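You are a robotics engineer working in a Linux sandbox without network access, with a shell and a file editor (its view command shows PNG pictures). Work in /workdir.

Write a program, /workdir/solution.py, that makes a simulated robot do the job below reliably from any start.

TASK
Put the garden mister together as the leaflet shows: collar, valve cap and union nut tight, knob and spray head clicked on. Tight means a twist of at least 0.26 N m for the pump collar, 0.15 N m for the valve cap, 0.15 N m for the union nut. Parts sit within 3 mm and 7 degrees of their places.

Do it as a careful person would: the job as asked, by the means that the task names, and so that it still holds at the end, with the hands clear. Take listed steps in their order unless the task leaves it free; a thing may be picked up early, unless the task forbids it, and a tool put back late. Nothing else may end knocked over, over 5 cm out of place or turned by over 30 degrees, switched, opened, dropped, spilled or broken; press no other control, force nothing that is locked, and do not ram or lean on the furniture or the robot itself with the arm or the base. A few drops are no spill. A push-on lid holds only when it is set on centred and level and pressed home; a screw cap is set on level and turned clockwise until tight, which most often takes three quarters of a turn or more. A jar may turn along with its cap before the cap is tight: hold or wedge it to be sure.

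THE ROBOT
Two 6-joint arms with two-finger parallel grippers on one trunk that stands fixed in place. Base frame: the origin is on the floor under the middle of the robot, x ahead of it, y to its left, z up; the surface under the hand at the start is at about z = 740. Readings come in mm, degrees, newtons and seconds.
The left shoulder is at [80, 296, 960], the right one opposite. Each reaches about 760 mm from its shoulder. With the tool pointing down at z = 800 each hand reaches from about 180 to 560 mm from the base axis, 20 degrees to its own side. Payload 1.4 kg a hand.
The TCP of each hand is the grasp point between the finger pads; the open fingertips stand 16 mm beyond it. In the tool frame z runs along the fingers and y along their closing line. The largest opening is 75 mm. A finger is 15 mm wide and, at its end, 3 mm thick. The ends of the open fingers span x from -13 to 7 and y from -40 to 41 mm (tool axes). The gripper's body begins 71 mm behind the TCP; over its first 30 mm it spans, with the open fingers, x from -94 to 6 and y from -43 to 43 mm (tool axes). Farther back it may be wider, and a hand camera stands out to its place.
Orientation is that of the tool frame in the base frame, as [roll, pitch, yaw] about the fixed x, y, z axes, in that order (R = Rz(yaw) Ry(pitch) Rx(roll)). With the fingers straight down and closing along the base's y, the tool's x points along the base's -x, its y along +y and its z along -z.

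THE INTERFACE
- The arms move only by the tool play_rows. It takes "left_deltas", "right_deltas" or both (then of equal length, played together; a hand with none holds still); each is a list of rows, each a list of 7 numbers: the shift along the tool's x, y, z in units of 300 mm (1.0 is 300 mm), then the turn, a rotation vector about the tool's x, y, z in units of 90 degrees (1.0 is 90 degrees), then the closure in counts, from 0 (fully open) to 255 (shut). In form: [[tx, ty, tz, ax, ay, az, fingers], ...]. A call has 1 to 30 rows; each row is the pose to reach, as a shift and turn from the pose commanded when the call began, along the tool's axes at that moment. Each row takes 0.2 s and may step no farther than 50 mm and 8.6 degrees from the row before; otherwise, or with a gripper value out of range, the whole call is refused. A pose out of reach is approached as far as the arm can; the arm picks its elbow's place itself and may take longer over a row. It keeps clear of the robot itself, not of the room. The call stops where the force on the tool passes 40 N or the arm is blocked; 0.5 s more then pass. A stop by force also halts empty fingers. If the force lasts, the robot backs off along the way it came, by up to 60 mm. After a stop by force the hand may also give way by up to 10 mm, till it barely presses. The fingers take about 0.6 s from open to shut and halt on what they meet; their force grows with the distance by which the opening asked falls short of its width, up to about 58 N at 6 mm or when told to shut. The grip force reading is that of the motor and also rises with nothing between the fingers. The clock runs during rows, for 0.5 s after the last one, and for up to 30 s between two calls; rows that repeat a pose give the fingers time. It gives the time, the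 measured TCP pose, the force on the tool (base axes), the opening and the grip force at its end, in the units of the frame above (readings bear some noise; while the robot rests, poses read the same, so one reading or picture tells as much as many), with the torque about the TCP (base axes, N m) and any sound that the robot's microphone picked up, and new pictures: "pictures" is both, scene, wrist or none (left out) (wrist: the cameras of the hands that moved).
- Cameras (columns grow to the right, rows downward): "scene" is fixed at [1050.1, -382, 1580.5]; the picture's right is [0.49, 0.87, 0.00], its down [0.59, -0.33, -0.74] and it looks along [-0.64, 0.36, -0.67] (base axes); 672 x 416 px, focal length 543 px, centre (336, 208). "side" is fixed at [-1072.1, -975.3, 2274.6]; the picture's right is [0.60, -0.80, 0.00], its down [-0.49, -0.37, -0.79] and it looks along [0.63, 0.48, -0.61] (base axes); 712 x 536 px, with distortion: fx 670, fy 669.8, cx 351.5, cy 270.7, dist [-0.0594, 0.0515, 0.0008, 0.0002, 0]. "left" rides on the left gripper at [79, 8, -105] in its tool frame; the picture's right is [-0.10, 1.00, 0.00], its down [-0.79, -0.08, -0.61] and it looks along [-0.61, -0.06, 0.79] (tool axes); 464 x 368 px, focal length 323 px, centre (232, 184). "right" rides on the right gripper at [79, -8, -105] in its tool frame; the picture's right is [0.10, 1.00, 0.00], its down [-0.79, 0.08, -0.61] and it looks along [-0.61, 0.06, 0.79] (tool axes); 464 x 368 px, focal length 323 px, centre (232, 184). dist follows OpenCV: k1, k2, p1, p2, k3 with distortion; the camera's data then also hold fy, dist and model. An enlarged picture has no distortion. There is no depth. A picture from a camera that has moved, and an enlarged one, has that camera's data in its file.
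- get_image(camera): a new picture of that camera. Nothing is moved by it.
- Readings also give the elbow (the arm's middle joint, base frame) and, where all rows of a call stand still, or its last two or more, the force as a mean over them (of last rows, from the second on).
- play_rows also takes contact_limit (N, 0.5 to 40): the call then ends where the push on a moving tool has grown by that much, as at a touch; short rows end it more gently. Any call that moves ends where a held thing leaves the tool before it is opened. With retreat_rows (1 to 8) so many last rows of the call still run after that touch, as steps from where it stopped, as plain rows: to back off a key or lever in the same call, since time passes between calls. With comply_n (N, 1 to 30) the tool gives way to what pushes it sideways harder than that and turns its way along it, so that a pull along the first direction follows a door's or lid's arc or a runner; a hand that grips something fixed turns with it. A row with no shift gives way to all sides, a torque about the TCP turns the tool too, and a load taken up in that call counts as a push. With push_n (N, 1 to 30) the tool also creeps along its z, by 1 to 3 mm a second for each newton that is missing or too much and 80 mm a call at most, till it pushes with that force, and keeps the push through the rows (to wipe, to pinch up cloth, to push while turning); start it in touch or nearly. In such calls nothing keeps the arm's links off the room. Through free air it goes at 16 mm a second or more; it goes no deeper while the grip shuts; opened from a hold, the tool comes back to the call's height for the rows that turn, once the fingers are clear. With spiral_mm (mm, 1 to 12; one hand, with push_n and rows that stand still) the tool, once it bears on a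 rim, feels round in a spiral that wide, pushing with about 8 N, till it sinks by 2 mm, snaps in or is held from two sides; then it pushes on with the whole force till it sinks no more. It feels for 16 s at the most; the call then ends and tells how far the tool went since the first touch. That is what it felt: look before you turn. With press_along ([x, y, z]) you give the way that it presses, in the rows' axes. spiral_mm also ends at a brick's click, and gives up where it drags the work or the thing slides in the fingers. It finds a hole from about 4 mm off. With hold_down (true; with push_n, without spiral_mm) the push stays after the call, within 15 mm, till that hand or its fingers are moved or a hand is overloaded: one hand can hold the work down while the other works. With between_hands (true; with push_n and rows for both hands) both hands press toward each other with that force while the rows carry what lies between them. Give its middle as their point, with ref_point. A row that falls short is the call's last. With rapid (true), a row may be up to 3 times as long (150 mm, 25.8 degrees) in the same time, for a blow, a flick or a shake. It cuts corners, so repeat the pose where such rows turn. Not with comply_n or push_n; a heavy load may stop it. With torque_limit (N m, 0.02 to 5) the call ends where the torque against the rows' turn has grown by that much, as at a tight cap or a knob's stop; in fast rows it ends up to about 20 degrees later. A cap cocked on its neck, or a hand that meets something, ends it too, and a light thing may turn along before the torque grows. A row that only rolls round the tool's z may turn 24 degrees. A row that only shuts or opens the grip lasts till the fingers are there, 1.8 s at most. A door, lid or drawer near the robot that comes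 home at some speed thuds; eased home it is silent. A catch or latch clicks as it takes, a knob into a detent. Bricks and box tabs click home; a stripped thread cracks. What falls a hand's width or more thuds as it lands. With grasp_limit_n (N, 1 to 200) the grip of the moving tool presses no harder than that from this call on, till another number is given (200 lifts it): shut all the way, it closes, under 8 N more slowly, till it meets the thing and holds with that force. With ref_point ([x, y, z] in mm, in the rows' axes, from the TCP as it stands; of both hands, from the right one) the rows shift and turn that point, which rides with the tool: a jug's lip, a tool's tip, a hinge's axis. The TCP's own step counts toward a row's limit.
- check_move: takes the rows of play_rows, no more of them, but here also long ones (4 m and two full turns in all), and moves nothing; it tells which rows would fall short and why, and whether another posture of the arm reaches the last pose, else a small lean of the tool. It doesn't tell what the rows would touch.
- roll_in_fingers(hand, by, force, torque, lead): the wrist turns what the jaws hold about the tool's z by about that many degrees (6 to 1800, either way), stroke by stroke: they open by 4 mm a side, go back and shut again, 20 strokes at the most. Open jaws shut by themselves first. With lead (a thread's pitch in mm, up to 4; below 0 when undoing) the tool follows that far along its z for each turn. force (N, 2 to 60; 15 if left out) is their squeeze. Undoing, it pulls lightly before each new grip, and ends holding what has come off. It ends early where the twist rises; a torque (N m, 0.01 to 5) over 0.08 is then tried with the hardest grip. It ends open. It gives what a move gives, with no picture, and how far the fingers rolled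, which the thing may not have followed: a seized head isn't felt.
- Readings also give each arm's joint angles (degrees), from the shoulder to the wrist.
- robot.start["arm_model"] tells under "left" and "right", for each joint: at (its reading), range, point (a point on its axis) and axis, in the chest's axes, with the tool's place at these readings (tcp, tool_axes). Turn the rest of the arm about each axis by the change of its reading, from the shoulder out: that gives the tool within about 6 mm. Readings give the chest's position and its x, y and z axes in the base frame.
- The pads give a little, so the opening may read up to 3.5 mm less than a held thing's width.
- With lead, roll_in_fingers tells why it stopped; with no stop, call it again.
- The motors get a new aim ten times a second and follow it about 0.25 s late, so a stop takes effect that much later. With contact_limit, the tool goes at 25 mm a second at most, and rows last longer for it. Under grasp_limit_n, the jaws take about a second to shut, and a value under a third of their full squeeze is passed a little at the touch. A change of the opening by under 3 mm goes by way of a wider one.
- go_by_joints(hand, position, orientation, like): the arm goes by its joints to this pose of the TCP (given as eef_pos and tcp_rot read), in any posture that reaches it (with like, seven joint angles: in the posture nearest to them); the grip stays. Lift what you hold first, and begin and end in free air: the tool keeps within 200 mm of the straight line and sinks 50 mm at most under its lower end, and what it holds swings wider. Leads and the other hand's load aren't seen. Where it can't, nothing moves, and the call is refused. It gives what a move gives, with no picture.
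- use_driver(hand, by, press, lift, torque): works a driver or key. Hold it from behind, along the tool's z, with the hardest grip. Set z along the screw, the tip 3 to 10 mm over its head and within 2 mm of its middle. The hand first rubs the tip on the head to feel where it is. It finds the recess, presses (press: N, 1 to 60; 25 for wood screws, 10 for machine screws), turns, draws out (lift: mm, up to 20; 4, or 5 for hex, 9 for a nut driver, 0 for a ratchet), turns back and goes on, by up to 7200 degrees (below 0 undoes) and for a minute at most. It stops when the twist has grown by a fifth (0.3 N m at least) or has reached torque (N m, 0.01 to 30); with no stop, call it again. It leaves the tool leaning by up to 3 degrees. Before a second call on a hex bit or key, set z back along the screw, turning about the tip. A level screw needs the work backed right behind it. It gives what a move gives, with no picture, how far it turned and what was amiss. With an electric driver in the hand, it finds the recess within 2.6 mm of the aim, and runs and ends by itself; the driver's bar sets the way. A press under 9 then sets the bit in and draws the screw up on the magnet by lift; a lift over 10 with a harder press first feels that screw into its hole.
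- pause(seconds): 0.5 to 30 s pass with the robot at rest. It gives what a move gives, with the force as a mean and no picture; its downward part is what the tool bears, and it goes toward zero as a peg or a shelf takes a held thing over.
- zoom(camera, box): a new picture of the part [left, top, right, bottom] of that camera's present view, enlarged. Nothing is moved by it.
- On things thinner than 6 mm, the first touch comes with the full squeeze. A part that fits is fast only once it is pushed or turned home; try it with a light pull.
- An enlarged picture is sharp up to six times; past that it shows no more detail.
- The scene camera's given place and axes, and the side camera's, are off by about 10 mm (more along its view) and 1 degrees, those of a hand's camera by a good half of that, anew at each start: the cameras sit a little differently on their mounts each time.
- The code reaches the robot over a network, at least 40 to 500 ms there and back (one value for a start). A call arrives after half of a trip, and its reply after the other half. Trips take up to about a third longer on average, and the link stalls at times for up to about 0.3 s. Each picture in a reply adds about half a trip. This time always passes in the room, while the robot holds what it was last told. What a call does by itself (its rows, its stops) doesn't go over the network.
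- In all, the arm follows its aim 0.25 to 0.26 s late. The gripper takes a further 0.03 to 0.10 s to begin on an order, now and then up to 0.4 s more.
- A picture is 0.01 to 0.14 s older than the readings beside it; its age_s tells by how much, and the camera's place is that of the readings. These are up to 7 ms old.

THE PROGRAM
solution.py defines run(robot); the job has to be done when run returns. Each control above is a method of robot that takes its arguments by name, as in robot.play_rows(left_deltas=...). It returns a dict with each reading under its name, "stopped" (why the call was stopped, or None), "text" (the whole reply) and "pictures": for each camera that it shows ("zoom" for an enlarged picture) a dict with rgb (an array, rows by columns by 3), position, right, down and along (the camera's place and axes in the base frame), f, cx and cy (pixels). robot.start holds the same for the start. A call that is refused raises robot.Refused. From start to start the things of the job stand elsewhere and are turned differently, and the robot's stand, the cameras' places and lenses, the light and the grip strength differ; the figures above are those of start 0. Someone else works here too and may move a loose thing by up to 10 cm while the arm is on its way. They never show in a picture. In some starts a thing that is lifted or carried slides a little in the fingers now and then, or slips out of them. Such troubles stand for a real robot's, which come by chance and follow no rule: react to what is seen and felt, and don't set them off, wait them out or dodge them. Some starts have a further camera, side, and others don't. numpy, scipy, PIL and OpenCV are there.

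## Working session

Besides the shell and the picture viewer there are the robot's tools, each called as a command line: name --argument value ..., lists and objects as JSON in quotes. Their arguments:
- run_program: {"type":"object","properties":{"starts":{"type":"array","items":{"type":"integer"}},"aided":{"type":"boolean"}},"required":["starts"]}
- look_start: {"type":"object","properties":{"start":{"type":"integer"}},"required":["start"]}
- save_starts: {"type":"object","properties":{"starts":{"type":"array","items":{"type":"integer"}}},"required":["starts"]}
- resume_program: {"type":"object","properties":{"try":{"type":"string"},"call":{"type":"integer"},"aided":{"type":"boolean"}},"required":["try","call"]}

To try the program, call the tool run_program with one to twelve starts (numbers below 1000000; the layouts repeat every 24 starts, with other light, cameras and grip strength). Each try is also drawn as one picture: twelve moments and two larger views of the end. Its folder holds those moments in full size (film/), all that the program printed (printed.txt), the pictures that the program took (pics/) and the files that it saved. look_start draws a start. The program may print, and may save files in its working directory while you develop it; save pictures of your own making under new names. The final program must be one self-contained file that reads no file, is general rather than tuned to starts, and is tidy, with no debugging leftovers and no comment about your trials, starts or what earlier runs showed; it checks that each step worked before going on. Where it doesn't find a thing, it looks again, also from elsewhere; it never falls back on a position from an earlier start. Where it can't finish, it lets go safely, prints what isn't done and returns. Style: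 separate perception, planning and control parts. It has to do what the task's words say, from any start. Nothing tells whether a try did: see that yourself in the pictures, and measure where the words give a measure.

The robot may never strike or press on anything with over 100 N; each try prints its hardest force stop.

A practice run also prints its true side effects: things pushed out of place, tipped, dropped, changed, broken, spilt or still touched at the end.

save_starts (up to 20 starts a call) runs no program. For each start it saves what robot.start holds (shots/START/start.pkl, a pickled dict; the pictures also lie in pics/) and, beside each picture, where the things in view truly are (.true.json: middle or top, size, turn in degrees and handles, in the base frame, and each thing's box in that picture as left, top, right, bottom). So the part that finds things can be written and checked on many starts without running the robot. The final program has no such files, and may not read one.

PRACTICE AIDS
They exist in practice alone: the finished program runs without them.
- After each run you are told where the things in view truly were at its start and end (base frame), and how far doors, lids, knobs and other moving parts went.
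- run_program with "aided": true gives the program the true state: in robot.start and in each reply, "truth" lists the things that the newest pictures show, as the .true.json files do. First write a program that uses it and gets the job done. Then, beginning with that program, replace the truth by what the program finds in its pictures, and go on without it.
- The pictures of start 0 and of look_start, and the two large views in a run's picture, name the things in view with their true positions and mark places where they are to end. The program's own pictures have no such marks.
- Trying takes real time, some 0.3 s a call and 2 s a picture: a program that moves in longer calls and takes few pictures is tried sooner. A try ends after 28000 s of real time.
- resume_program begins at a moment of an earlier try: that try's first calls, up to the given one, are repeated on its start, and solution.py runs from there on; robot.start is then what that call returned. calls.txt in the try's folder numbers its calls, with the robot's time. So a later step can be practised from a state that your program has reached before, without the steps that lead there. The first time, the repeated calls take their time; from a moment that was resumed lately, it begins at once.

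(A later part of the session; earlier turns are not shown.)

```bash
cd /workdir; cat src/d_vision.py src/f_scene.py
```

```text
# ======================================================================================
# Perception: fitting a model to the edges of a picture
# ======================================================================================
# A small motion of a body is a twist: three shifts, then three turns about its origin.

PICTURE_SIZE = np.array([464, 368])
EDGE_CONTRAST = 0.05


def spread(shift, turn, rise=None, spin=None):
    """A covariance of twists; `rise` and `spin` are along and about the vertical."""
    return np.diag(np.square([shift, shift, shift if rise is None else rise, turn, turn, turn if spin is None else spin]))


def moved(T, twist):
    return pose(T[:3, 3] + twist[:3], rotation(twist[3:]) @ T[:3, :3])


def twist_between(A, B):
    return np.concatenate([B[..., :3, 3] - A[..., :3, 3],
                           rotation_vector(B[..., :3, :3] @ np.swapaxes(A[..., :3, :3], -1, -2))], -1)


def carry(source, goal):
    """The matrix that turns a twist about one point into the same motion as a twist about another."""
    out = np.eye(6)
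    out[:3, 3:] = np.cross(np.eye(3), goal - source).T
    return out


def saturate(contrast, level=EDGE_CONTRAST):
    return contrast ** 2 / (contrast ** 2 + level ** 2)


def camera_pose(picture):
    axes = np.column_stack([picture[k] for k in ("right", "down", "along")])
    return pose(picture["position"], Rotation.from_matrix(axes).as_matrix())


class View:
    """A hand camera's picture, with the camera's best known pose and the bodies that may hide things in it."""

    def __init__(self, picture, hand, joints, camera, screens=()):
        self.hand, self.joints, self.camera, self.screens = hand, joints, camera, list(screens)
        self.f, self.centre = picture["f"], np.array([picture["cx"], picture["cy"]]) - 0.5
        self.picture = picture
        self.image = cv2.GaussianBlur(np.asarray(picture["rgb"], np.float32), (0, 0), 0.7)
        self.size = np.array(self.image.shape[1::-1])

    @property
    def eye(self):
        return self.camera[:3, 3]

    def move_to(self, camera):
        """Corrects the camera's pose; the hands in the picture go along."""
        change = camera @ invert(self.camera)
        self.camera, self.screens = camera, [Body(body.pieces, change @ body.pose) for body in self.screens]

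    def local(self, points):
        return (points - self.eye) @ self.camera[:3, :3]

    def project(self, points):
        local = self.local(points)
        return self.centre + self.f * local[..., :2] / np.maximum(local[..., 2:], 1.0)

    def rays(self, pixels):
        flat = (pixels - self.centre) / self.f
        return np.concatenate([flat, np.ones_like(flat[..., :1])], -1) @ self.camera[:3, :3].T

    def frames(self, pixels, margin=3):
        return ((pixels > margin) & (pixels < self.size - 1 - margin)).all(-1)

    def shows(self, points, screens=()):
        seen = self.frames(self.project(points))
        for body in [*self.screens, *screens]:
            if seen.any():
                seen[seen] = ~body.blocks(self.eye, points[seen])
        return seen

    def pixel_motion(self, points, origin):
        """How the pixels of points move with a twist about the origin: (n, 2, 6)."""
        local, axes = self.local(points), self.camera[:3, :3].T
        shift = self.f / local[:, 2, None, None] * (axes[:2] - (local[:, :2] / local[:, 2:])[:, :, None] * axes[2])
        return np.concatenate([shift, np.cross((points - origin)[:, None], shift)], -1)

    def edges_across(self, pixels, normals, reach, count=4):
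        """The offsets and strengths of the strongest edges along each normal."""
        steps = np.arange(-int(reach) - 2, int(reach) + 3.0)
        lines = pixels[:, None] + steps[:, None] * normals[:, None]
        along = normals[:, None, ::-1] * [1, -1]
        values = np.mean([cv2.remap(self.image, (lines + k * along).astype(np.float32), None, cv2.INTER_LINEAR,
                                    borderMode=cv2.BORDER_REPLICATE) for k in (-1.5, 0, 1.5)], 0)
        change = (values[:, 2:] - values[:, :-2]) / 2
        slope = np.linalg.norm(change, axis=-1)
        before, here, after = slope[:, :-2], slope[:, 1:-1], slope[:, 2:]
        peak = (here > before) & (here >= after)
        offsets = steps[2:-2] + peak * 0.5 * (before - after) / np.minimum(before - 2 * here + after, -1e-6)
        strengths = peak * saturate(np.linalg.norm(change / (values[:, 1:-1] + 25), axis=-1)[:, 1:-1])
        best = np.argsort(-strengths, 1)[:, :count]
        return np.take_along_axis(offsets, best, 1), np.take_along_axis(strengths, best, 1)

    @cached_property
    def edge_maps(self):
        """For eight directions of the normal: how much of an edge there is at each pixel."""
        gx, gy = (cv2.Sobel(self.image, cv2.CV_32F, *order) / 8 / (self.image + 25) for order in ((1, 0), (0, 1)))
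        xx, xy, yy = (gx * gx).sum(-1), (gx * gy).sum(-1), (gy * gy).sum(-1)
        maps = []
        for angle in np.arange(8) * np.pi / 8:
            c, s = float(np.cos(angle)), float(np.sin(angle))
            across = c * c * xx + 2 * c * s * xy + s * s * yy
            maps.append(across / (across + 4 * (xx + yy - across) + EDGE_CONTRAST ** 2))
        return maps

    def widened_edge_maps(self, width):
        kernel = np.ones((int(width) | 1,) * 2, np.uint8)
        return np.stack([cv2.GaussianBlur(cv2.dilate(m, kernel), (0, 0), 0.35 * width) for m in self.edge_maps])


def direction_bins(tangents):
    return np.round(np.arctan2(tangents[..., 0], -tangents[..., 1]) / (np.pi / 8)).astype(int) % 8


@dataclass
class Sighting:
    """A body's fitted pose, and what the picture alone says about twists from there."""

    view: View
    pose: np.ndarray
    information: np.ndarray
    pull: np.ndarray
    quality: float
    share: float
    points: np.ndarray
    matches: np.ndarray


def visible_outline(view, body, screens, spacing):
    depth = max(view.local(body.pose[:3, 3])[2], 80)
    points, tangents = body.outline(view.eye, spacing * depth / view.f)
    seen = view.shows(points, screens)
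    motion = view.pixel_motion(points[seen], body.pose[:3, 3])
    tangents = unit(np.einsum("nij,nj->ni", motion[..., :3], tangents[seen]) + 1e-9)
    return points[seen], tangents, motion, seen.mean()


def coarse_twists(view, body, prior, screens, count=3):
    """The best few twists on a grid over the ways in which the prior lets the outline move most."""
    points, tangents, motion, _ = visible_outline(view, body, screens, 6)
    if len(points) < 12:
        return [], 0
    keep = np.linspace(0, len(points) - 1, min(len(points), 120)).astype(int)
    points, tangents, motion = points[keep], tangents[keep], motion[keep]
    root = np.linalg.cholesky(prior)
    across = np.einsum("ni,nij->nj", tangents[:, ::-1] * [1, -1], motion) @ root
    _, sizes, modes = np.linalg.svd(across / np.sqrt(len(points)), full_matrices=False)
    step = 1.5
    while np.prod(2 * np.floor(3 * sizes / step) + 1) > 12000:
        step *= 1.2
    axes = [np.arange(-np.floor(3 * s / step), np.floor(3 * s / step) + 1) * step / max(s, 1e-6) for s in sizes]
    grid = np.stack(np.meshgrid(*axes), -1).reshape(-1, 6)
    grid = grid[(grid ** 2).sum(1) < 13]
    twists = grid @ modes @ root.T
    origin = body.pose[:3, 3]
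    places = view.project(apply(pose(origin + twists[:, :3], rotation(twists[:, 3:])), points - origin))
    places = np.clip(places + 0.5, 0, view.size - 1).astype(int)
    scores = view.widened_edge_maps(1.6 * step)[direction_bins(tangents), places[..., 1], places[..., 0]].mean(1)
    scores -= 0.005 * (grid ** 2).sum(1)
    found = []
    while len(found) < count and scores.max() > 0:
        best = scores.argmax()
        found.append(twists[best])
        scores[np.linalg.norm((grid - grid[best]) * sizes, axis=1) < 2.1 * step] = 0
    return found, step


def refine(view, body, prior, screens, twist, blur):
    """Draws the outline onto the edges near it, with ever less tolerance."""
    stiffness = invert(prior)
    for tolerance in np.geomspace(max(blur, 1.5), 0.8, 5):
        T = moved(body.pose, twist)
        points, tangents, motion, share = visible_outline(view, Body(body.pieces, T), screens, 4)
        if len(points) < 15:
            return None
        normals = tangents[:, ::-1] * [1, -1]
        offsets, strengths = view.edges_across(view.project(points), normals, 3 * tolerance + 1)
        J, change = np.einsum("ni,nij->nj", normals, motion), np.zeros(6)
        for _ in range(3):
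            match = strengths * np.exp(-0.5 * ((offsets - (J @ change)[:, None]) / tolerance) ** 2)
            weights = match / (match.sum(1, keepdims=True) + 0.3) / tolerance ** 2 / max(3, len(J) / 40)
            information, pull = (J.T * weights.sum(1)) @ J, J.T @ (weights * offsets).sum(1)
            change = np.linalg.solve(information + stiffness, pull - stiffness @ twist)
        twist = twist + change
    quality = match.max(1).mean() - 0.004 * twist @ stiffness @ twist
    return Sighting(view, moved(body.pose, twist), information, pull - information @ change, quality, share, points, match.max(1))


def sight(view, body, prior, screens=()):
    """Finds a body near its expected pose; `prior` is the covariance of its twist from there."""
    twists, step = coarse_twists(view, body, prior, screens)
    found = [refine(view, body, prior, screens, twist, 1.3 * step) for twist in twists]
    return max(filter(None, found), key=lambda s: s.quality, default=None)


def convincing(seen, kind):
    """Whether a sighting is good. Of the mister, each port in view has to fit, though its black parts show faintly."""
    if not seen or kind is not TANK:
        return bool(seen) and seen.quality > 0.45 * kind.clarity and seen.share > 0.2
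    along = apply(invert(seen.pose), seen.points)[:, 0]
    ports = [matches.mean() for port in PORTS if len(matches := seen.matches[abs(along - port) < 33]) > 20]
    return seen.quality > 0.36 and len(ports) > 1 and min(ports) > 0.27


@lru_cache(maxsize=200)
def hand_blocks(hand, opening):
    return [(Block(piece, 0.8), pose()) for piece in hand_pieces(hand, opening)[:-2]]


def hand_body(hand, opening, T):
    return Body(hand_blocks(hand, round(2 * opening) / 2), T)


def fuse(T, prior, sightings):
    """The pose and its covariance, from an expected pose and sightings of it."""
    covariance = invert(invert(prior) + sum(s.information for s in sightings))
    return moved(T, covariance @ sum(s.information @ twist_between(T, s.pose) + s.pull for s in sightings)), covariance


def fit_mount(views, opening):
    """The camera's pose on the hand, from views of the open fingers whose camera is given in the tool frame."""
    lever = carry(views[0].eye, np.zeros(3))
    prior = lever @ spread(6, 0.5 * DEG) @ lever.T
    edges = [(Wire(finger_points(edge, side, opening)), pose()) for edge in FINGER_EDGES for side in (-1, 1)]
    best = []
    for guess in filter(None, [sight(view, Body(edges, pose()), prior) for view in views]):
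        found = [refine(view, Body(edges, guess.pose), spread(1, 0.3 * DEG), (), np.zeros(6), 2) for view in views]
        best = max(best, [s for s in found if s and s.quality > 0.5], key=lambda ss: sum(s.quality for s in ss))
    if len(best) < 2:
        raise Trouble("the fingers do not show in the hand's camera")
    return invert(fuse(pose(), prior, best)[0]) @ views[0].camera


# ======================================================================================
# Perception: the map of the parts, and the arms' errors that go with it
# ======================================================================================


@dataclass(eq=False)
class Landmark:
    """An upright part at one place: x, y, z of its foot and its turn."""

    kind: Kind
    state: np.ndarray

    @property
    def pose(self):
        return pose(self.state[:3], about(2, self.state[3]))

    @property
    def body(self):
        return self.kind.body(self.pose)


class Measurement:
    """A sighting in the camera's own axes, with weights that allow for the play in the arm."""

    def __init__(self, landmark, sighting):
        view = sighting.view
        self.landmark, self.hand, self.joints = landmark, view.hand, view.joints
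        self.pose = invert(view.camera) @ sighting.pose
        to_camera = np.kron(np.eye(2), view.camera[:3, :3].T)
        covariance = invert(sighting.information + invert(spread(100, 1)))
        self.offset = to_camera @ covariance @ sighting.pull
        ray = self.pose[:3, 3]
        play = spread(0.7 + 0.002 * np.linalg.norm(ray), 0.5 * DEG)
        play[:3, :3] += 0.008 ** 2 * np.outer(ray, ray)
        self.weights = invert(np.linalg.cholesky(to_camera @ covariance @ to_camera.T + play))


class Scene:
    """Where the loose parts stand. Every sighting also sharpens the models of the arms."""

    def __init__(self):
        self.arms = {hand: ArmModel(hand) for hand in HANDS}
        self.standing = {}
        self.measurements = []
        self.trays, self.socket_tray, self.leaflet = [], None, None
        self.fitted = {}

    def floor(self, point):
        """The height of the table or tray under a point."""
        return TRAY_Z if any((abs(apply(invert(T), point[:3])[:2]) < TRAY_SIZE / 2).all() for T in self.trays) else TABLE_Z

    def place(self, kind, T):
        self.standing[kind] = Landmark(kind, np.append(T[:3, 3], bearing(T[:3, 0]) if kind.marks else 0))

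    @property
    def tank(self):
        return self.standing[TANK].pose

    def poses(self):
        """All parts that are not in a hand, by kind."""
        return {**{kind: mark.pose for kind, mark in self.standing.items()},
                **{kind: self.tank @ seat for kind, seat in self.fitted.items()}}

    def mister(self, without=None):
        """The tank with what has been fitted to it."""
        return Body(TANK.body(pose()).pieces + [(shape, seat @ T) for kind, seat in self.fitted.items() if kind is not without
                                                for shape, T in kind.body(pose()).pieces], self.tank)

    def top_ring(self, port, below=np.inf):
        """Points, in the tank's axes, just around the highest rim at a port."""
        shapes = [(kind.shape, seat[2, 3]) for kind, seat in self.fitted.items() if abs(seat[0, 3] - port) < 5]
        rims = np.concatenate([shape.profile + [0, height] for shape, height in shapes + [(PORTS[port], 0)]])
        rims = rims[rims[:, 1] < below]
        top = rims[:, 1].max()
        return [port, 0, top + 0.5] + rims[rims[:, 1] > top - 2, 0].max() * heading(np.arange(12) * np.pi / 6)

    def forget(self, kind):
        """Drops a part from the map, with the measurements that may not have been of it."""
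        mark = self.standing.pop(kind, None)
        self.measurements = [m for m in self.measurements if m.landmark is not mark]

    def note(self, kind, sighting):
        self.measurements.append(Measurement(self.standing[kind], sighting))

    def camera(self, hand, joints):
        return self.arms[hand].tool(joints) @ self.arms[hand].mount

    def solve(self, rounds=4, views=()):
        """Adjusts the arms' errors and the landmarks to all measurements, giving outliers little weight."""
        data = self.measurements
        marks = list(dict.fromkeys(m.landmark for m in data))
        mark_of = np.array([marks.index(m.landmark) for m in data])
        hand_of = np.array([HANDS.index(m.hand) for m in data])
        joints, seen, offsets, weights = (np.array([getattr(m, key) for m in data])
                                          for key in ("joints", "pose", "offset", "weights"))
        errors, states = np.array([self.arms[h].errors for h in HANDS]), np.array([m.state for m in marks])
        spreads = [[50, 50, 0.6 if self.trays or m.kind is TANK else 2.2, 0.2 if m.kind.marks else 1e-4] for m in marks]
        stiffness = np.concatenate([ArmModel.ERROR_SPREAD] * 2 + spreads) ** -2.0
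        floors = np.array([self.floor(m.state) if self.trays else foot_level(m.kind) for m in marks])

        def residuals(errors, states):
            cameras = np.empty((len(data), 4, 4))
            for i, arm in enumerate(self.arms.values()):
                cameras[hand_of == i] = arm.tool(joints[hand_of == i], errors[i]) @ arm.mount
            expected = invert(cameras) @ pose(states[:, :3], about(2, states[:, 3]))[mark_of]
            return np.einsum("nij,nj->ni", weights, twist_between(seen, expected) - offsets)

        for _ in range(rounds):
            r, rows = residuals(errors, states), np.arange(len(data))
            J = np.zeros((len(data), 6, len(stiffness)))
            for i, nudge in enumerate(np.eye(errors.shape[1]) * 1e-5):
                J[rows, :, hand_of * len(nudge) + i] = (residuals(errors + nudge, states) - r) * 1e5
            for i, nudge in enumerate(np.eye(4) * 1e-5):
                J[rows, :, errors.size + mark_of * 4 + i] = (residuals(errors, states + nudge) - r) * 1e5
            misfit = (r ** 2).sum(1)
            trust = np.repeat(1 / (1 + misfit / max(9, 2 * np.median(misfit))), 6)
            J = J.reshape(len(trust), -1)
            off = np.concatenate([(errors - ArmModel.USUAL_ERRORS).ravel(), np.outer(states[:, 2] - floors, [0, 0, 1, 0]).ravel()])
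            step = np.linalg.solve((J.T * trust) @ J + np.diag(stiffness), -J.T @ (trust * r.ravel()) - stiffness * off)
            errors = errors + step[:errors.size].reshape(errors.shape)
            states = states + step[errors.size:].reshape(states.shape)
        for arm, e in zip(self.arms.values(), errors):
            arm.errors = e
        for mark, state in zip(marks, states):
            mark.state = state
        for view in views:
            view.move_to(self.camera(view.hand, view.joints))


def picture_prior(view, kind, T, doubt):
    """The covariance of a pose that was read off this picture, with the camera's pose in doubt by that angle."""
    centre = apply(T, kind.centre)
    ray = centre - view.eye
    prior = spread(0.004 * np.linalg.norm(ray), doubt, spin=4 * DEG if kind.marks else 1e-3)
    prior[:3, :3] += (0.01 + 0.6 * doubt) ** 2 * np.outer(ray, ray)
    lever = carry(centre, T[:3, 3])
    return lever @ prior @ lever.T


class Hint:
    """A place where one picture suggests a part. It follows the picture's camera when that is corrected."""

    def __init__(self, kind, score, view, T):
        self.kind, self.score, self.view, self.local = kind, score, view, invert(view.camera) @ T

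    @property
    def pose(self):
        kind, eye, T = self.kind, self.view.eye, self.view.camera @ self.local
        ray = apply(T, kind.centre) - eye
        centre = eye + ray * (foot_level(kind) + kind.centre[2] - eye[2]) / ray[2]
        return pose(centre - kind.centre, about(2, bearing(T[:3, 0]) if kind.marks else 0))


def hints_in(finder, kinds):
    return [Hint(kind, score, finder.view, T) for kind in kinds for score, T in finder.find(kind) if score > 0.3]


def unexplained(hints, body, footprint=None):
    """The hints that neither lie behind a body nor stand within the footprint of its points."""
    middles = [apply(hint.pose, hint.kind.centre) for hint in hints]
    return [hint for hint, middle in zip(hints, middles) if not body.blocks(hint.view.eye, middle[None])[0]
            and (footprint is None or np.linalg.norm((footprint - middle)[:, :2], axis=1).min() > 7)]


def likeliest(hints, radius):
    """The hint that most speaks for. The spring glints like many things, so it comes last."""
    feet = np.array([hint.pose[:3, 3] for hint in hints])
    kinds, views = (np.array([id(getattr(hint, key)) for hint in hints]) for key in ("kind", "view"))
    ranges = np.linalg.norm(feet - [hint.view.eye for hint in hints], axis=1)
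    weights = np.array([max(hint.score - (0.5 if hint.kind is TANK else 0.3), 0.01) ** 2 * (0.05 if hint.kind is SPRING else 1)
                        for hint in hints]) * ramp(ranges, 850, 200).clip(0.02)
    agree = (np.linalg.norm(feet - feet[:, None], axis=-1) < radius) & (kinds == kinds[:, None])
    return hints[(sum((agree * weights)[:, views == view].max(1) for view in np.unique(views)) + weights).argmax()]


def left_open(hints, kind, T):
    """The hints that still count once a part is known to be at T."""
    return unexplained([hint for hint in hints if hint.kind is not kind], kind.body(T), apply(T, kind.cloud))


def note_everywhere(scene, kind, finders, radius, doubt):
    """Notes a placed part in all pictures that show it."""
    for finder in finders:
        for score, T in finder.find(kind, scene.standing[kind].state, radius, 1):
            if score > (0.6 if kind is TANK else 0.35 + 0.003 * radius):
                seen = sight(finder.view, kind.body(T), picture_prior(finder.view, kind, T, doubt))
                if seen and seen.quality > 0.4:
                    scene.note(kind, seen)


def calibrate(scene, finders, hints):
    """Fits the arms' errors to the likeliest places of the parts, and finds the furniture."""
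    for radius, doubt in ((45, 3 * DEG), (18, 1 * DEG)):
        scene.standing, scene.measurements, rest = {}, [], hints
        while rest:
            best = likeliest(rest, radius)
            scene.place(best.kind, best.pose)
            note_everywhere(scene, best.kind, finders, radius, doubt)
            rest = left_open(rest, best.kind, best.pose)
        if TANK not in scene.standing or len(scene.measurements) < 8:
            raise Trouble("too few parts show in the pictures")
        scene.solve(10, [finder.view for finder in finders])
        scene.trays, scene.leaflet = find_furniture(finders, scene.standing[TANK].state)
        hints = unexplained(hints, Body([(LEAFLET, pose())], scene.leaflet))
    scene.socket_tray = scene.trays[1]


class Alignment:
    """How a held part truly lies to a spot on the mister.

    The unknowns are three twists: of the holding arm and of the watching arm about the spot, and of the part in the
    fingers about its foot. Each camera ties the held part to the mister across its line of sight.
    """

    def __init__(self, hand, spot, kind, grip):
        self.hand, self.spot, self.kind, self.first_grip = hand, spot, kind, grip
        to_part = np.kron(np.eye(2), grip[:3, :3].T) @ carry(PINCH, grip[:3, 3])
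        in_fingers = to_part @ np.diag(np.square([2, 0.4, 2, 0.7 * DEG, 3 * DEG, 0.7 * DEG])) @ to_part.T
        in_fingers[5, 5] += (3 * DEG if kind.marks else 0) ** 2
        self.prior = block_diag(*[spread(3.5, 0.4 * DEG, 2, 1.2 * DEG)] * 2, in_fingers)
        self.state, self.covariance, self.evidence = np.zeros(18), self.prior, {}

    def motion(self, twist):
        return moved(pose(self.spot), twist) @ pose(-self.spot)

    @property
    def grip(self):
        return self.first_grip @ moved(pose(), self.state[12:])

    def part(self, tool):
        """Where the held part is when the arm's model has the tool at that pose."""
        return self.motion(self.state[:6]) @ tool @ self.grip

    def tool_for(self, T):
        """The opposite: the tool pose that brings the held part to T."""
        return invert(self.motion(self.state[:6])) @ T @ invert(self.grip)

    def seen_by(self, hand):
        """What carries a true pose to where that hand's camera sees it."""
        return invert(self.motion(self.state[:6] if hand == self.hand else self.state[6:12]))

    def take_in(self, label, view, mister, tool):
        """Sights the mister and the held part in a view; a later view with the same label replaces it.

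        Returns whether each of the two was seen.
        """
        found = []
        for of_part in (False, True):
            bodies = [Body(body.pieces, self.seen_by(view.hand) @ body.pose) for body in (mister, self.kind.body(self.part(tool)))]
            T, effect = tool @ self.grip, np.zeros((6, 18))
            effect[:, :12] = np.kron([[-1, 0] if view.hand == self.hand else [0, -1]], np.eye(6))
            if of_part:
                effect[:, :6] += np.eye(6)
                effect[:, 12:] = carry(T[:3, 3], self.spot) @ np.kron(np.eye(2), T[:3, :3])
            body = bodies.pop(of_part).about(self.spot)
            seen = sight(view, body, 1.5 * effect @ self.covariance @ effect.T + spread(0.8, 0.3 * DEG), bodies)
            found.append(seen is not None and seen.quality > (0.38 * self.kind.clarity if of_part else 0.33))
            self.evidence.pop((label, view.hand, of_part), None)
            if found[-1]:
                covariance, ray = invert(seen.information + invert(spread(100, 1))), self.spot - view.eye
                twist = effect @ self.state + twist_between(body.pose, seen.pose) + covariance @ seen.pull
                covariance = covariance + spread(0.12 + 70 / view.f, 0.4 * DEG) + block_diag(np.outer(ray, ray) * 1e-4, 0, 0, 0)
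                self.evidence[label, view.hand, of_part] = effect.T @ invert(covariance) @ np.column_stack([effect, twist])
            total = sum(self.evidence.values(), np.zeros((18, 19)))
            self.covariance = invert(invert(self.prior) + total[:, :18])
            self.state = self.covariance @ total[:, 18]
        return found
```

```bash
cd /workdir; cat src/g_room.py src/h_grasp.py src/i_carry.py
```

```text
# ======================================================================================
# Planning: clearance and routes
# ======================================================================================

LINK_RADIUS = 45.0
TRUNK = np.concatenate([box([x], np.arange(-450, 451, 15), np.arange(low, high, 15)) for x, low, high in
                        ((162, TABLE_Z, 905), (125, 905, 1020))])
SOCKETS = ((100, 70, 10, 31), (10, 70, 10, 11), (-20, -46, 13, 11))  # x, y, radius and height, on the tray of the dip tube


class Solids:
    """A hand, with what it holds, as convex pieces in the tool frame. The fingertips may come closest to things."""

    def __init__(self, hand, opening, load=None):
        pieces = hand_pieces(hand, opening)
        margins = [0, 0, 2, 2] + [5] * (len(pieces) - 4)
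        if load is not None:
            pieces, margins = pieces + [load], margins + [0]
        blocks = [Block(piece, margin) for piece, margin in zip(pieces, margins)]
        self.hand, self.corners = hand, np.concatenate(pieces)
        self.drops = np.repeat(margins, [len(piece) for piece in pieces]) + np.where(np.arange(len(self.corners)) < 16, -30, 0)
        self.planes = np.concatenate([block.planes for block in blocks])
        self.starts = np.cumsum([0] + [len(block.planes) for block in blocks[:-1]])
        self.bounds = self.corners.min(0) - 40, self.corners.max(0) + 40

    def gap(self, points):
        points = points[((points > self.bounds[0]) & (points < self.bounds[1])).all(1)]
        if not len(points):
            return np.inf
        return np.maximum.reduceat(points @ self.planes[:, :3].T + self.planes[:, 3], self.starts, axis=1).min()


def load_corners(kind, grip):
    """Corners of a prism around a held part, in the tool frame."""
    ring = 1.08 * kind.radius * heading(np.arange(8) * np.pi / 4)
    return apply(grip, np.concatenate([ring, ring + kind.height * UP, [m[:3] for m in kind.marks] or ring]))


@lru_cache(maxsize=None)
def hand_cloud(hand, opening):
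    pieces = hand_pieces(hand, opening)
    return np.concatenate(pieces + [thinned(np.concatenate([Block(piece).surface(10) for piece in pieces]), 14)])


def arm_cloud(arm, q, opening):
    """Points all over an arm and its hand."""
    bones = skeleton(arm.hand, q)
    balls = np.concatenate([np.linspace(a, b, 8) for a, b in zip(bones[:-1], bones[1:])])
    around = LINK_RADIUS * unit(box(*[(-1, 1e-3, 1)] * 3))
    return np.concatenate([(balls[:, None] + around).reshape(-1, 3), apply(arm.tool(q), hand_cloud(arm.hand, round(opening)))])


def furniture_cloud(scene):
    points = [TRUNK]
    outline = box((-0.5, 0.5), (-0.5, 0.5), (0,))[[0, 1, 3, 2, 0]]
    for tray in scene.trays:
        for inset, z in ((0, TRAY_RIM_Z), (8, TRAY_RIM_Z), (0, TRAY_Z + 3), (8, TRAY_Z + 3)):
            corners = outline * np.append(TRAY_SIZE - inset, 0) + (z - TABLE_Z) * UP
            points += [apply(tray, np.linspace(a, b, 80)) for a, b in zip(corners[:-1], corners[1:])]
    if scene.leaflet is not None:
        points.append(apply(scene.leaflet, thinned(LEAFLET.surface(8), 12)))
    for x, y, radius, height in SOCKETS:
        points.append(apply(scene.socket_tray, Lathe((radius, 0), (radius, height), (4, height)).surface(5) + [x, y, 4]))
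    return np.concatenate(points)


class Room:
    """What an arm has to keep clear of: the table, the things on it, and points of the other arm."""

    def __init__(self, scene, without=(), other_arm=np.zeros((0, 3)), arm_margin=14):
        parts = [apply(T, kind.cloud) for kind, T in scene.poses().items() if kind not in without]
        self.arms, self.other_arm, self.arm_margin = scene.arms, other_arm, arm_margin
        self.points = np.concatenate([furniture_cloud(scene)] + parts)
        self.tall = self.points[(self.points[:, 2] > 800) & (self.points[:, 0] > 170)][::3]

    def clearance(self, solids, joints):
        """The least gap, up to 30 mm, at each of some joint angles."""
        joints = np.atleast_2d(joints)
        poses, gaps = self.arms[solids.hand].tool(joints), []
        for T, bones in zip(poses, skeleton(solids.hand, joints)):
            local, gap = invert(T), (apply(T, solids.corners)[:, 2] - solids.drops).min() - TRAY_Z
            for points, tall, margin in ((self.points, self.tall, 0), (self.other_arm, self.other_arm, self.arm_margin)):
                gap = min(gap, solids.gap(apply(local, points)) - margin)
                for a, b in zip(bones[1:-1], bones[2:]) if len(tall) else ():
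                    nearest = a + np.clip((tall - a) @ (b - a) / ((b - a) @ (b - a)), 0, 1)[:, None] * (b - a)
                    gap = min(gap, np.sqrt(((tall - nearest) ** 2).sum(1).min()) - LINK_RADIUS - margin)
            gaps.append(min(gap, 30))
        return np.array(gaps)


def stance(hand, azimuth, reach, height, turn=0, tilt=15):
    """A tool pose given about the arm's base, in degrees that count towards the arm's own side."""
    side = outward(hand) * DEG
    position = arm_base(hand) * [1, 1, 0] + reach * heading(azimuth * side) + height * UP
    return pose(position, hand_rotation((azimuth + turn) * side, tilt * DEG))


def parked(hand):
    return inverse(hand, stance(hand, 35, 280, 1040))


def plan_route(room, solids, start, goal):
    """Stops on a way by the joints. The gap it keeps grows with the distance from either end."""
    arm = room.arms[solids.hand]
    ends, end_gaps = arm.tool(np.array([start, goal]))[:, :3, 3], room.clearance(solids, [start, goal])

    def free(stops):
        for a, b in zip(stops[:-1], stops[1:]):
            joints = np.linspace(a, b, int(abs(b - a).max() / (1.5 * DEG)) + 2)
            away = np.linalg.norm(arm.tool(joints)[:, None, :3, 3] - ends, axis=-1)
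            needed = np.minimum((np.minimum(end_gaps, 8) + 0.15 * away).min(1), 18) - 1.5
            if any((room.clearance(solids, joints[k::4]) < needed[k::4]).any() for k in range(min(4, len(joints)))):
                return False
        return True

    def raised(q, fraction):
        return q + fraction * (inverse(solids.hand, stance(solids.hand, 0, 300, 1090)) - q) * [0, 1, 1, 1, 1, 0]

    rng = np.random.default_rng(0)
    routes = [[]] + [[raised(start, a), raised(goal, b)] for a, b in sorted(
        ((a, b) for a in (0, 0.2, 0.4, 0.7, 1) for b in (0, 0.2, 0.4, 0.7, 1) if a + b), key=sum)]
    routes += [[np.clip(raised(q, rng.random()) + rng.normal(0, 12 * DEG, 6), JOINT_LOW + 0.1, JOINT_HIGH - 0.1)
                for q in (start, goal)] for _ in range(80)]
    for stops in routes:
        if free([start, *stops, goal]):
            return [*stops, goal]
    raise Trouble("there is no free way for the arm")


# ======================================================================================
# Planning: grasps, screwing strokes and viewpoints
# ======================================================================================
# A hand takes an upright part with its closing line level. Its tilt stays the same from pick to place; its yaw is free.

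FINGERTIP = np.array([[7.0, 0, 16.3], [-4.0, 0, 16.3]])
TILTS = np.arange(0, 61, 5) * DEG
YAWS = np.arange(-175, 180, 5) * DEG
BACK_OFF = 70.0
PINNING_SPOTS = np.concatenate([box((-73, 73), (-28, 28), (TANK_TOP,)), box((-42, 42), (-31, 31), (TANK_TOP,))])
PINNING_FORCE, SCREWING_FORCE = 15.0, 4.0


def grasp_poses(foot, low, yaws, tilt, aside=0.0):
    """Tool poses whose fingers reach down to `low` above a part's foot, with its axis `aside` along the closing line."""
    R = hand_rotation(yaws, tilt)
    drop = -((FINGERTIP - PINCH) @ hand_rotation(0.0, tilt)[2]).min()
    return pose(foot + (low + drop) * UP - R @ (PINCH + [0, aside, 0]), R)


def backed(T, way=BACK_OFF):
    return T @ pose([0, 0, -way])


def stack_top(scene, step):
    """The height of the highest thing at a step's port."""
    return scene.top_ring(step.port)[0, 2] - 0.5


def ease(room, solids, paths, least_gap=1.5):
    """How well each path of tool poses (n, k, 4, 4) can be followed: 0 at best, minus infinity if not at all."""
    arm = room.arms[solids.hand]
    slack, scores = arm.slack(paths).min(1), np.full(len(paths), -np.inf)
    for i in np.flatnonzero(slack > 1 * DEG):
        joints = arm.joints(paths[i])
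        gap = room.clearance(solids, joints[0]).min()
        gap = min(gap, room.clearance(solids, joints[1:]).min(initial=30)) if gap > least_gap else gap
        if gap > least_gap:
            scores[i] = -4 * ramp(gap, 9, 0) ** 2 - 2 * ramp(slack[i], 25 * DEG, 0) ** 2 - 0.3 * joints[0, 4] ** 2
    return scores


@dataclass
class Pinning:
    """Shut fingers that bear on a spot on top of the tank, given in the tank's axes."""

    hand: str
    spot: np.ndarray
    yaw: float
    tilt: float

    def tool(self, tank):
        return grasp_poses(apply(tank, self.spot), 0, self.yaw, self.tilt)


@dataclass
class Stroke:
    """A sweep of one hand, clockwise from one yaw to another, while the other hand pins the tank down."""

    hand: str
    tilt: float
    first_yaw: float
    last_yaw: float
    pinning: Pinning
    score: float


def can_press(arm, tools, force):
    aims = bent(arm.hand, arm.joints(tools), -force * UP)
    return (np.minimum(aims - JOINT_LOW, JOINT_HIGH - aims).min(-1) > 3 * DEG) & (arm.slack(tools) > 4 * DEG)


def plan_pinnings(room, scene, step, hand):
    """For each spot far from a step's port, the pinning that leaves most room for the other arm."""
    arm, solids, port = scene.arms[hand], Solids(hand, 0), apply(scene.tank, step.place()[:3, 3])
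    others_way = np.linspace(port + 60 * UP, (port + arm_base(other(hand))) / 2 + 220 * UP, 6)
    yaws, tilts = (a.ravel() for a in np.meshgrid(YAWS[::2], TILTS[2:]))
    found = []
    for spot in PINNING_SPOTS[abs(PINNING_SPOTS[:, 0] - step.port) > 70]:
        tools = np.concatenate([grasp_poses(apply(scene.tank, spot), 0, YAWS[::2], tilt) for tilt in TILTS[2:]])
        points = np.concatenate([apply(tools, solids.corners[32:]), skeleton(hand, arm.joints(tools))[:, 1:]], 1)
        gaps = np.linalg.norm(points[:, :, None] - others_way, axis=-1)
        scores = np.where(can_press(arm, tools, PINNING_FORCE), -np.log(np.mean(gaps ** -6.0, (1, 2))) / 6 - 0.2 * tilts, -np.inf)
        for i in np.argsort(-scores)[:np.isfinite(scores).sum()]:
            if np.isfinite(ease(room, solids, shifted(tools[i], np.outer([6, 20, 50], UP))[None], 5)):
                found.append((scores[i], Pinning(hand, spot, yaws[i], tilts[i])))
                break
    return [pinning for _, pinning in sorted(found, key=lambda f: -f[0])[:3]]


def plan_stroke(scene, step):
    """The best sweep with which to screw a part down, or None."""
    options = []
    for hand in HANDS:
        arm, solids = scene.arms[hand], Solids(hand, min(step.width + 12, FULL_OPENING))
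        for pinning in plan_pinnings(Room(scene), scene, step, other(hand)):
            helper = scene.arms[pinning.hand]
            room = Room(scene, [step.kind], arm_cloud(helper, helper.joints(pinning.tool(scene.tank)), 0), 2)
            for tilt in TILTS:
                if options and max(stroke.score for stroke in options) > -tilt / (40 * DEG):
                    break
                tools = grasp_poses(apply(scene.tank, step.place()[:3, 3]), step.low, YAWS, tilt)
                scores = ease(room, solids, np.stack([tools, backed(tools, 20), backed(tools)], 1), 3)
                scores[~can_press(arm, tools, SCREWING_FORCE)] = -np.inf
                for i in np.flatnonzero(np.isfinite(scores)):
                    for j in range(max(i - 24, 0), i - 3):
                        score = 0.5 * scores[j:i + 1].min() - 120 * DEG / (YAWS[i] - YAWS[j]) + 1 - tilt / (40 * DEG)
                        options += [Stroke(hand, tilt, YAWS[i], YAWS[j], pinning, score)] * bool(np.isfinite(score))
    return max(options, key=lambda stroke: stroke.score, default=None)


def plan_viewpoint(room, hand, spot, features, screens, other_eye=None):
    """Joint angles from which a hand's camera sees the features near a spot well, and across the other camera's view."""
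    arm = room.arms[hand]
    yaw, tilt, right, down, reach = (a.ravel() for a in np.meshgrid(
        YAWS[::2], np.arange(0, 60, 12) * DEG, (-0.45, 0, 0.45), (-0.38, -0.22), (210, 260, 320, 400)))
    R = hand_rotation(yaw, tilt)
    rays = np.einsum("nij,nj->ni", R @ arm.mount[:3, :3], unit(np.stack([right, down, np.ones_like(right)], -1)))
    eyes = spot - reach[:, None] * rays
    tools = pose(eyes - R @ arm.mount[:3, 3], R)
    information = (np.eye(3) - rays[:, None] * rays[..., None]) / (reach[:, None, None] + 200) ** 2 + 1e-7 * np.eye(3)
    if other_eye is not None:
        information += (np.eye(3) - np.outer(*[unit(spot - other_eye)] * 2)) / 350 ** 2
    scores = -np.log(np.trace(invert(information), axis1=1, axis2=2)) / 2 - 1.5 * (np.arcsin(-rays[:, 2]) - 33 * DEG) ** 2
    scores[arm.slack(tools) < 6 * DEG] = -np.inf
    solids, best = Solids(hand, 3), (-np.inf, None)
    for i in np.argsort(-scores):
        if scores[i] <= best[0]:
            break
        hidden = [np.mean([body.blocks(eyes[i], points) for body in screens], 0).astype(bool).mean() for points in features]
        score = scores[i] + 1.2 * np.log(1.02 - np.array(hidden)).mean() - 0.03
        if score > best[0] and room.clearance(solids, arm.joints(tools[i]))[0] > 15:
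            best = score, arm.joints(tools[i])
    return best[1]


# ======================================================================================
# Planning: how to carry a part to the mister, if need be by way of the table
# ======================================================================================

SPINS = pose(np.zeros((len(YAWS), 3)), about(2, YAWS))
PUTTING_SPOTS = box(np.arange(320, 621, 20), np.arange(-480, 481, 20), (0,))


@dataclass(frozen=True)
class Hold:
    """A way to have a part between the fingers. With a `roll` about their length they reach it from farther off."""

    hand: str
    tilt: float
    low: float
    aside: float = 0.0
    roll: float = 0.0

    @property
    def tools(self):
        """The tool's poses in the part's axes, all around it."""
        return SPINS @ grasp_poses(np.zeros(3), self.low, 0, self.tilt, self.aside) @ turned(pose(), self.roll * UP, PINCH)

    @property
    def cost(self):
        return abs(self.tilt) / (30 * DEG) + abs(self.roll) / (8 * DEG)


@dataclass
class Carry:
    hand: str
    opening: float
    tool: np.ndarray  # in the part's axes, when the fingers close
    grip: np.ndarray  # the part in the tool's axes, once they have
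    goal: np.ndarray  # where the part goes
    score: float
    final: bool = True


class CarryPlanner:
    """Scores are given for each spin of the tool about the part's axis."""

    def __init__(self, scene, step):
        self.scene, self.step, self.kind, self.room = scene, step, step.kind, Room(scene, without=[step.kind])
        self.seat = scene.tank @ step.place(step.rest * bool(step.twist))
        self.mister_scores = {}

    def holds(self, T, low):
        tilts = np.arange(0, 76, 5) if T[2, 2] > 0.9 else np.arange(60, 121, 10)
        return [Hold(hand, tilt * DEG, low, aside) for tilt in tilts for hand in HANDS for aside in {self.step.wall, -self.step.wall}]

    def on_mister(self, hold):
        if hold not in self.mister_scores:
            tools, rise = self.seat @ hold.tools, (stack_top(self.scene, self.step) + 25 - self.step.seat) * UP
            paths = np.stack([tools, shifted(tools, rise / 2), shifted(tools, rise), backed(tools, 20), backed(tools)], 1)
            self.mister_scores[hold] = ease(self.room, Solids(hold.hand, self.step.width + 9), paths)
        return self.mister_scores[hold]

    def on_table(self, hold, T, opening):
        tools, solids = T @ hold.tools, Solids(hold.hand, opening)
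        lift = shifted(tools, lifting_height(self.kind) * UP)
        paths = np.stack([tools, backed(tools, 15), backed(tools, 40), backed(tools), lift], 1)
        paths[apply(tools, solids.corners[:16])[..., 2].min(-1) < self.scene.floor(T[:3, 3]) + 1] = pose()
        return ease(self.room, solids, paths)

    def fits(self, hold, opening):
        """Zero for the spins at which the open fingers pass the part and the closing ones miss its nozzle."""
        kind, local = self.kind, invert(hold.tools)
        if Solids(hold.hand, opening).gap(apply(local[0], kind.shape.surface(5))) < 1:
            return np.full(len(YAWS), -np.inf)
        extras, fingers = kind.cloud[np.linalg.norm(kind.cloud[:, :2], axis=1) > kind.radius + 1], Solids(hold.hand, self.step.width)
        return np.array([-np.inf if len(extras) and fingers.gap(apply(T, extras)) < 2 else 0 for T in local])

    def takings(self, hold, T):
        """The openings with which a part at T can be taken, each with its scores."""
        for room, cost in ((24, 0),) * bool(hold.roll) + ((16, 0), (9, 0.7)):
            opening = min(self.step.width + room, FULL_OPENING)
            scores = self.on_table(hold, T, opening) - cost - hold.cost
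            if np.isfinite(scores).any():
                yield opening, scores + self.fits(hold, opening)
                if scores.max() > -hold.cost - 0.7:
                    return

    def direct(self, T):
        """The best way to bring a part from T to the mister with one grip, or None."""
        best = None
        for hold in self.holds(T, self.step.low):
            if best and best.score > -hold.cost:
                break
            place = self.on_mister(hold)
            for opening, take in self.takings(hold, T) if np.isfinite(place).any() else ():
                i, j = [(take + place).argmax()] * 2 if self.kind.marks else (take.argmax(), place.argmax())
                if take[i] + place[j] > (best.score if best else -np.inf):
                    grip = invert(hold.tools[i])
                    best = Carry(hold.hand, opening, hold.tools[i], grip, self.seat @ hold.tools[j] @ grip, take[i] + place[j])
        return best

    def spots(self, hand):
        """A few free places on the table: in easy reach of that hand, and of both."""
        spots = PUTTING_SPOTS + np.outer([self.scene.floor(spot) for spot in PUTTING_SPOTS], UP)
        free = cKDTree(self.room.points[:, :2]).query(spots[:, :2])[0] - self.kind.radius
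        found = []
        for hands, reach in (([hand], 470), ([hand], 570), (HANDS, 470), ([hand], 370), (HANDS, 570)):
            off = np.max([abs(np.linalg.norm((spots - arm_base(h))[:, :2], axis=1) - reach) for h in hands], 0)
            found.append((np.minimum(free, 70) - 0.3 * off - 1000 * (free < 14)).argmax())
        return [pose(spots[i]) for i in dict.fromkeys(found) if free[i] >= 14]

    def first_holds(self, T):
        """The best few (hold, opening, scores) with which the part can be taken at all."""
        high = max(self.step.low, self.kind.height - 8)
        level = self.holds(T, self.step.low) + self.holds(T, high) * (high > self.step.low + 2)
        rolled = [replace(hold, roll=side * roll * DEG) for roll in (12, 24, 36, 48) for side in (-1, 1)
                  for hold in self.holds(T, high) if 45 * DEG < hold.tilt < 72 * DEG]
        for holds in (level, rolled):
            found = [(hold, *taking) for hold in holds for taking in self.takings(hold, T) if np.isfinite(taking[1]).any()]
            if found:
                return sorted(found, key=lambda f: -f[2].max())[:5]
        return []

    def putting_downs(self, hold, opening, take):
        """Carries to free spots, each turned in a few ways, for a part that is taken with those scores."""
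        turns = range(0, len(YAWS), 4) if self.kind.marks else [None]
        for spot in self.spots(hold.hand):
            for less in (0, 5, 10, 15) if hold.roll else (0,):
                after = replace(hold, roll=0.0, tilt=hold.tilt - less * DEG)
                put = self.on_table(after, spot, opening) - less / 5
                if np.isfinite(put).any():
                    break
            for turn in turns:
                i = (take if turn is None else take + np.roll(put, -turn)).argmax()
                j = put.argmax() if turn is None else (i + turn) % len(YAWS)
                if np.isfinite(take[i] + put[j]):
                    grip = invert(after.tools[i])
                    yield Carry(hold.hand, opening, hold.tools[i], grip, spot @ after.tools[j] @ grip, take[i] + put[j], False)

    def by_way_of_table(self, T):
        """The best first leg of a way with a new grip in between, or None. The part may have to be put down again."""
        carries = sorted((c for found in self.first_holds(T) for c in self.putting_downs(*found)), key=lambda c: -c.score)
        tried, best, best_total = [], None, -np.inf
        for carry in carries:
            if carry.score - 1 < best_total or len(tried) > 24:
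                break
            turn = 25 * DEG if self.kind.marks else np.inf
            if not any(shift < 1 and angle < turn for shift, angle in (distance(carry.goal, goal) for goal in tried)):
                tried.append(carry.goal)
                onward = self.direct(carry.goal)
                if carry.score + (onward.score if onward else -50) > best_total:
                    best, best_total = carry, carry.score + (onward.score if onward else -50)
        return best and replace(best, score=best_total)


def lifting_height(kind):
    """The dip tube has to come out of a deep socket."""
    return 45 if kind is TUBE else 30


def plan_carry(scene, step):
    """The next leg of a loose part's way to the mister, or None."""
    planner, T = CarryPlanner(scene, step), scene.standing[step.kind].pose
    options = [planner.direct(T)]
    if not options[0] or options[0].score < -4.5 and step.kind is not TUBE:
        options.append(planner.by_way_of_table(T))
    return max(filter(None, options), key=lambda carry: carry.score + 0.5 * carry.final, default=None)
```

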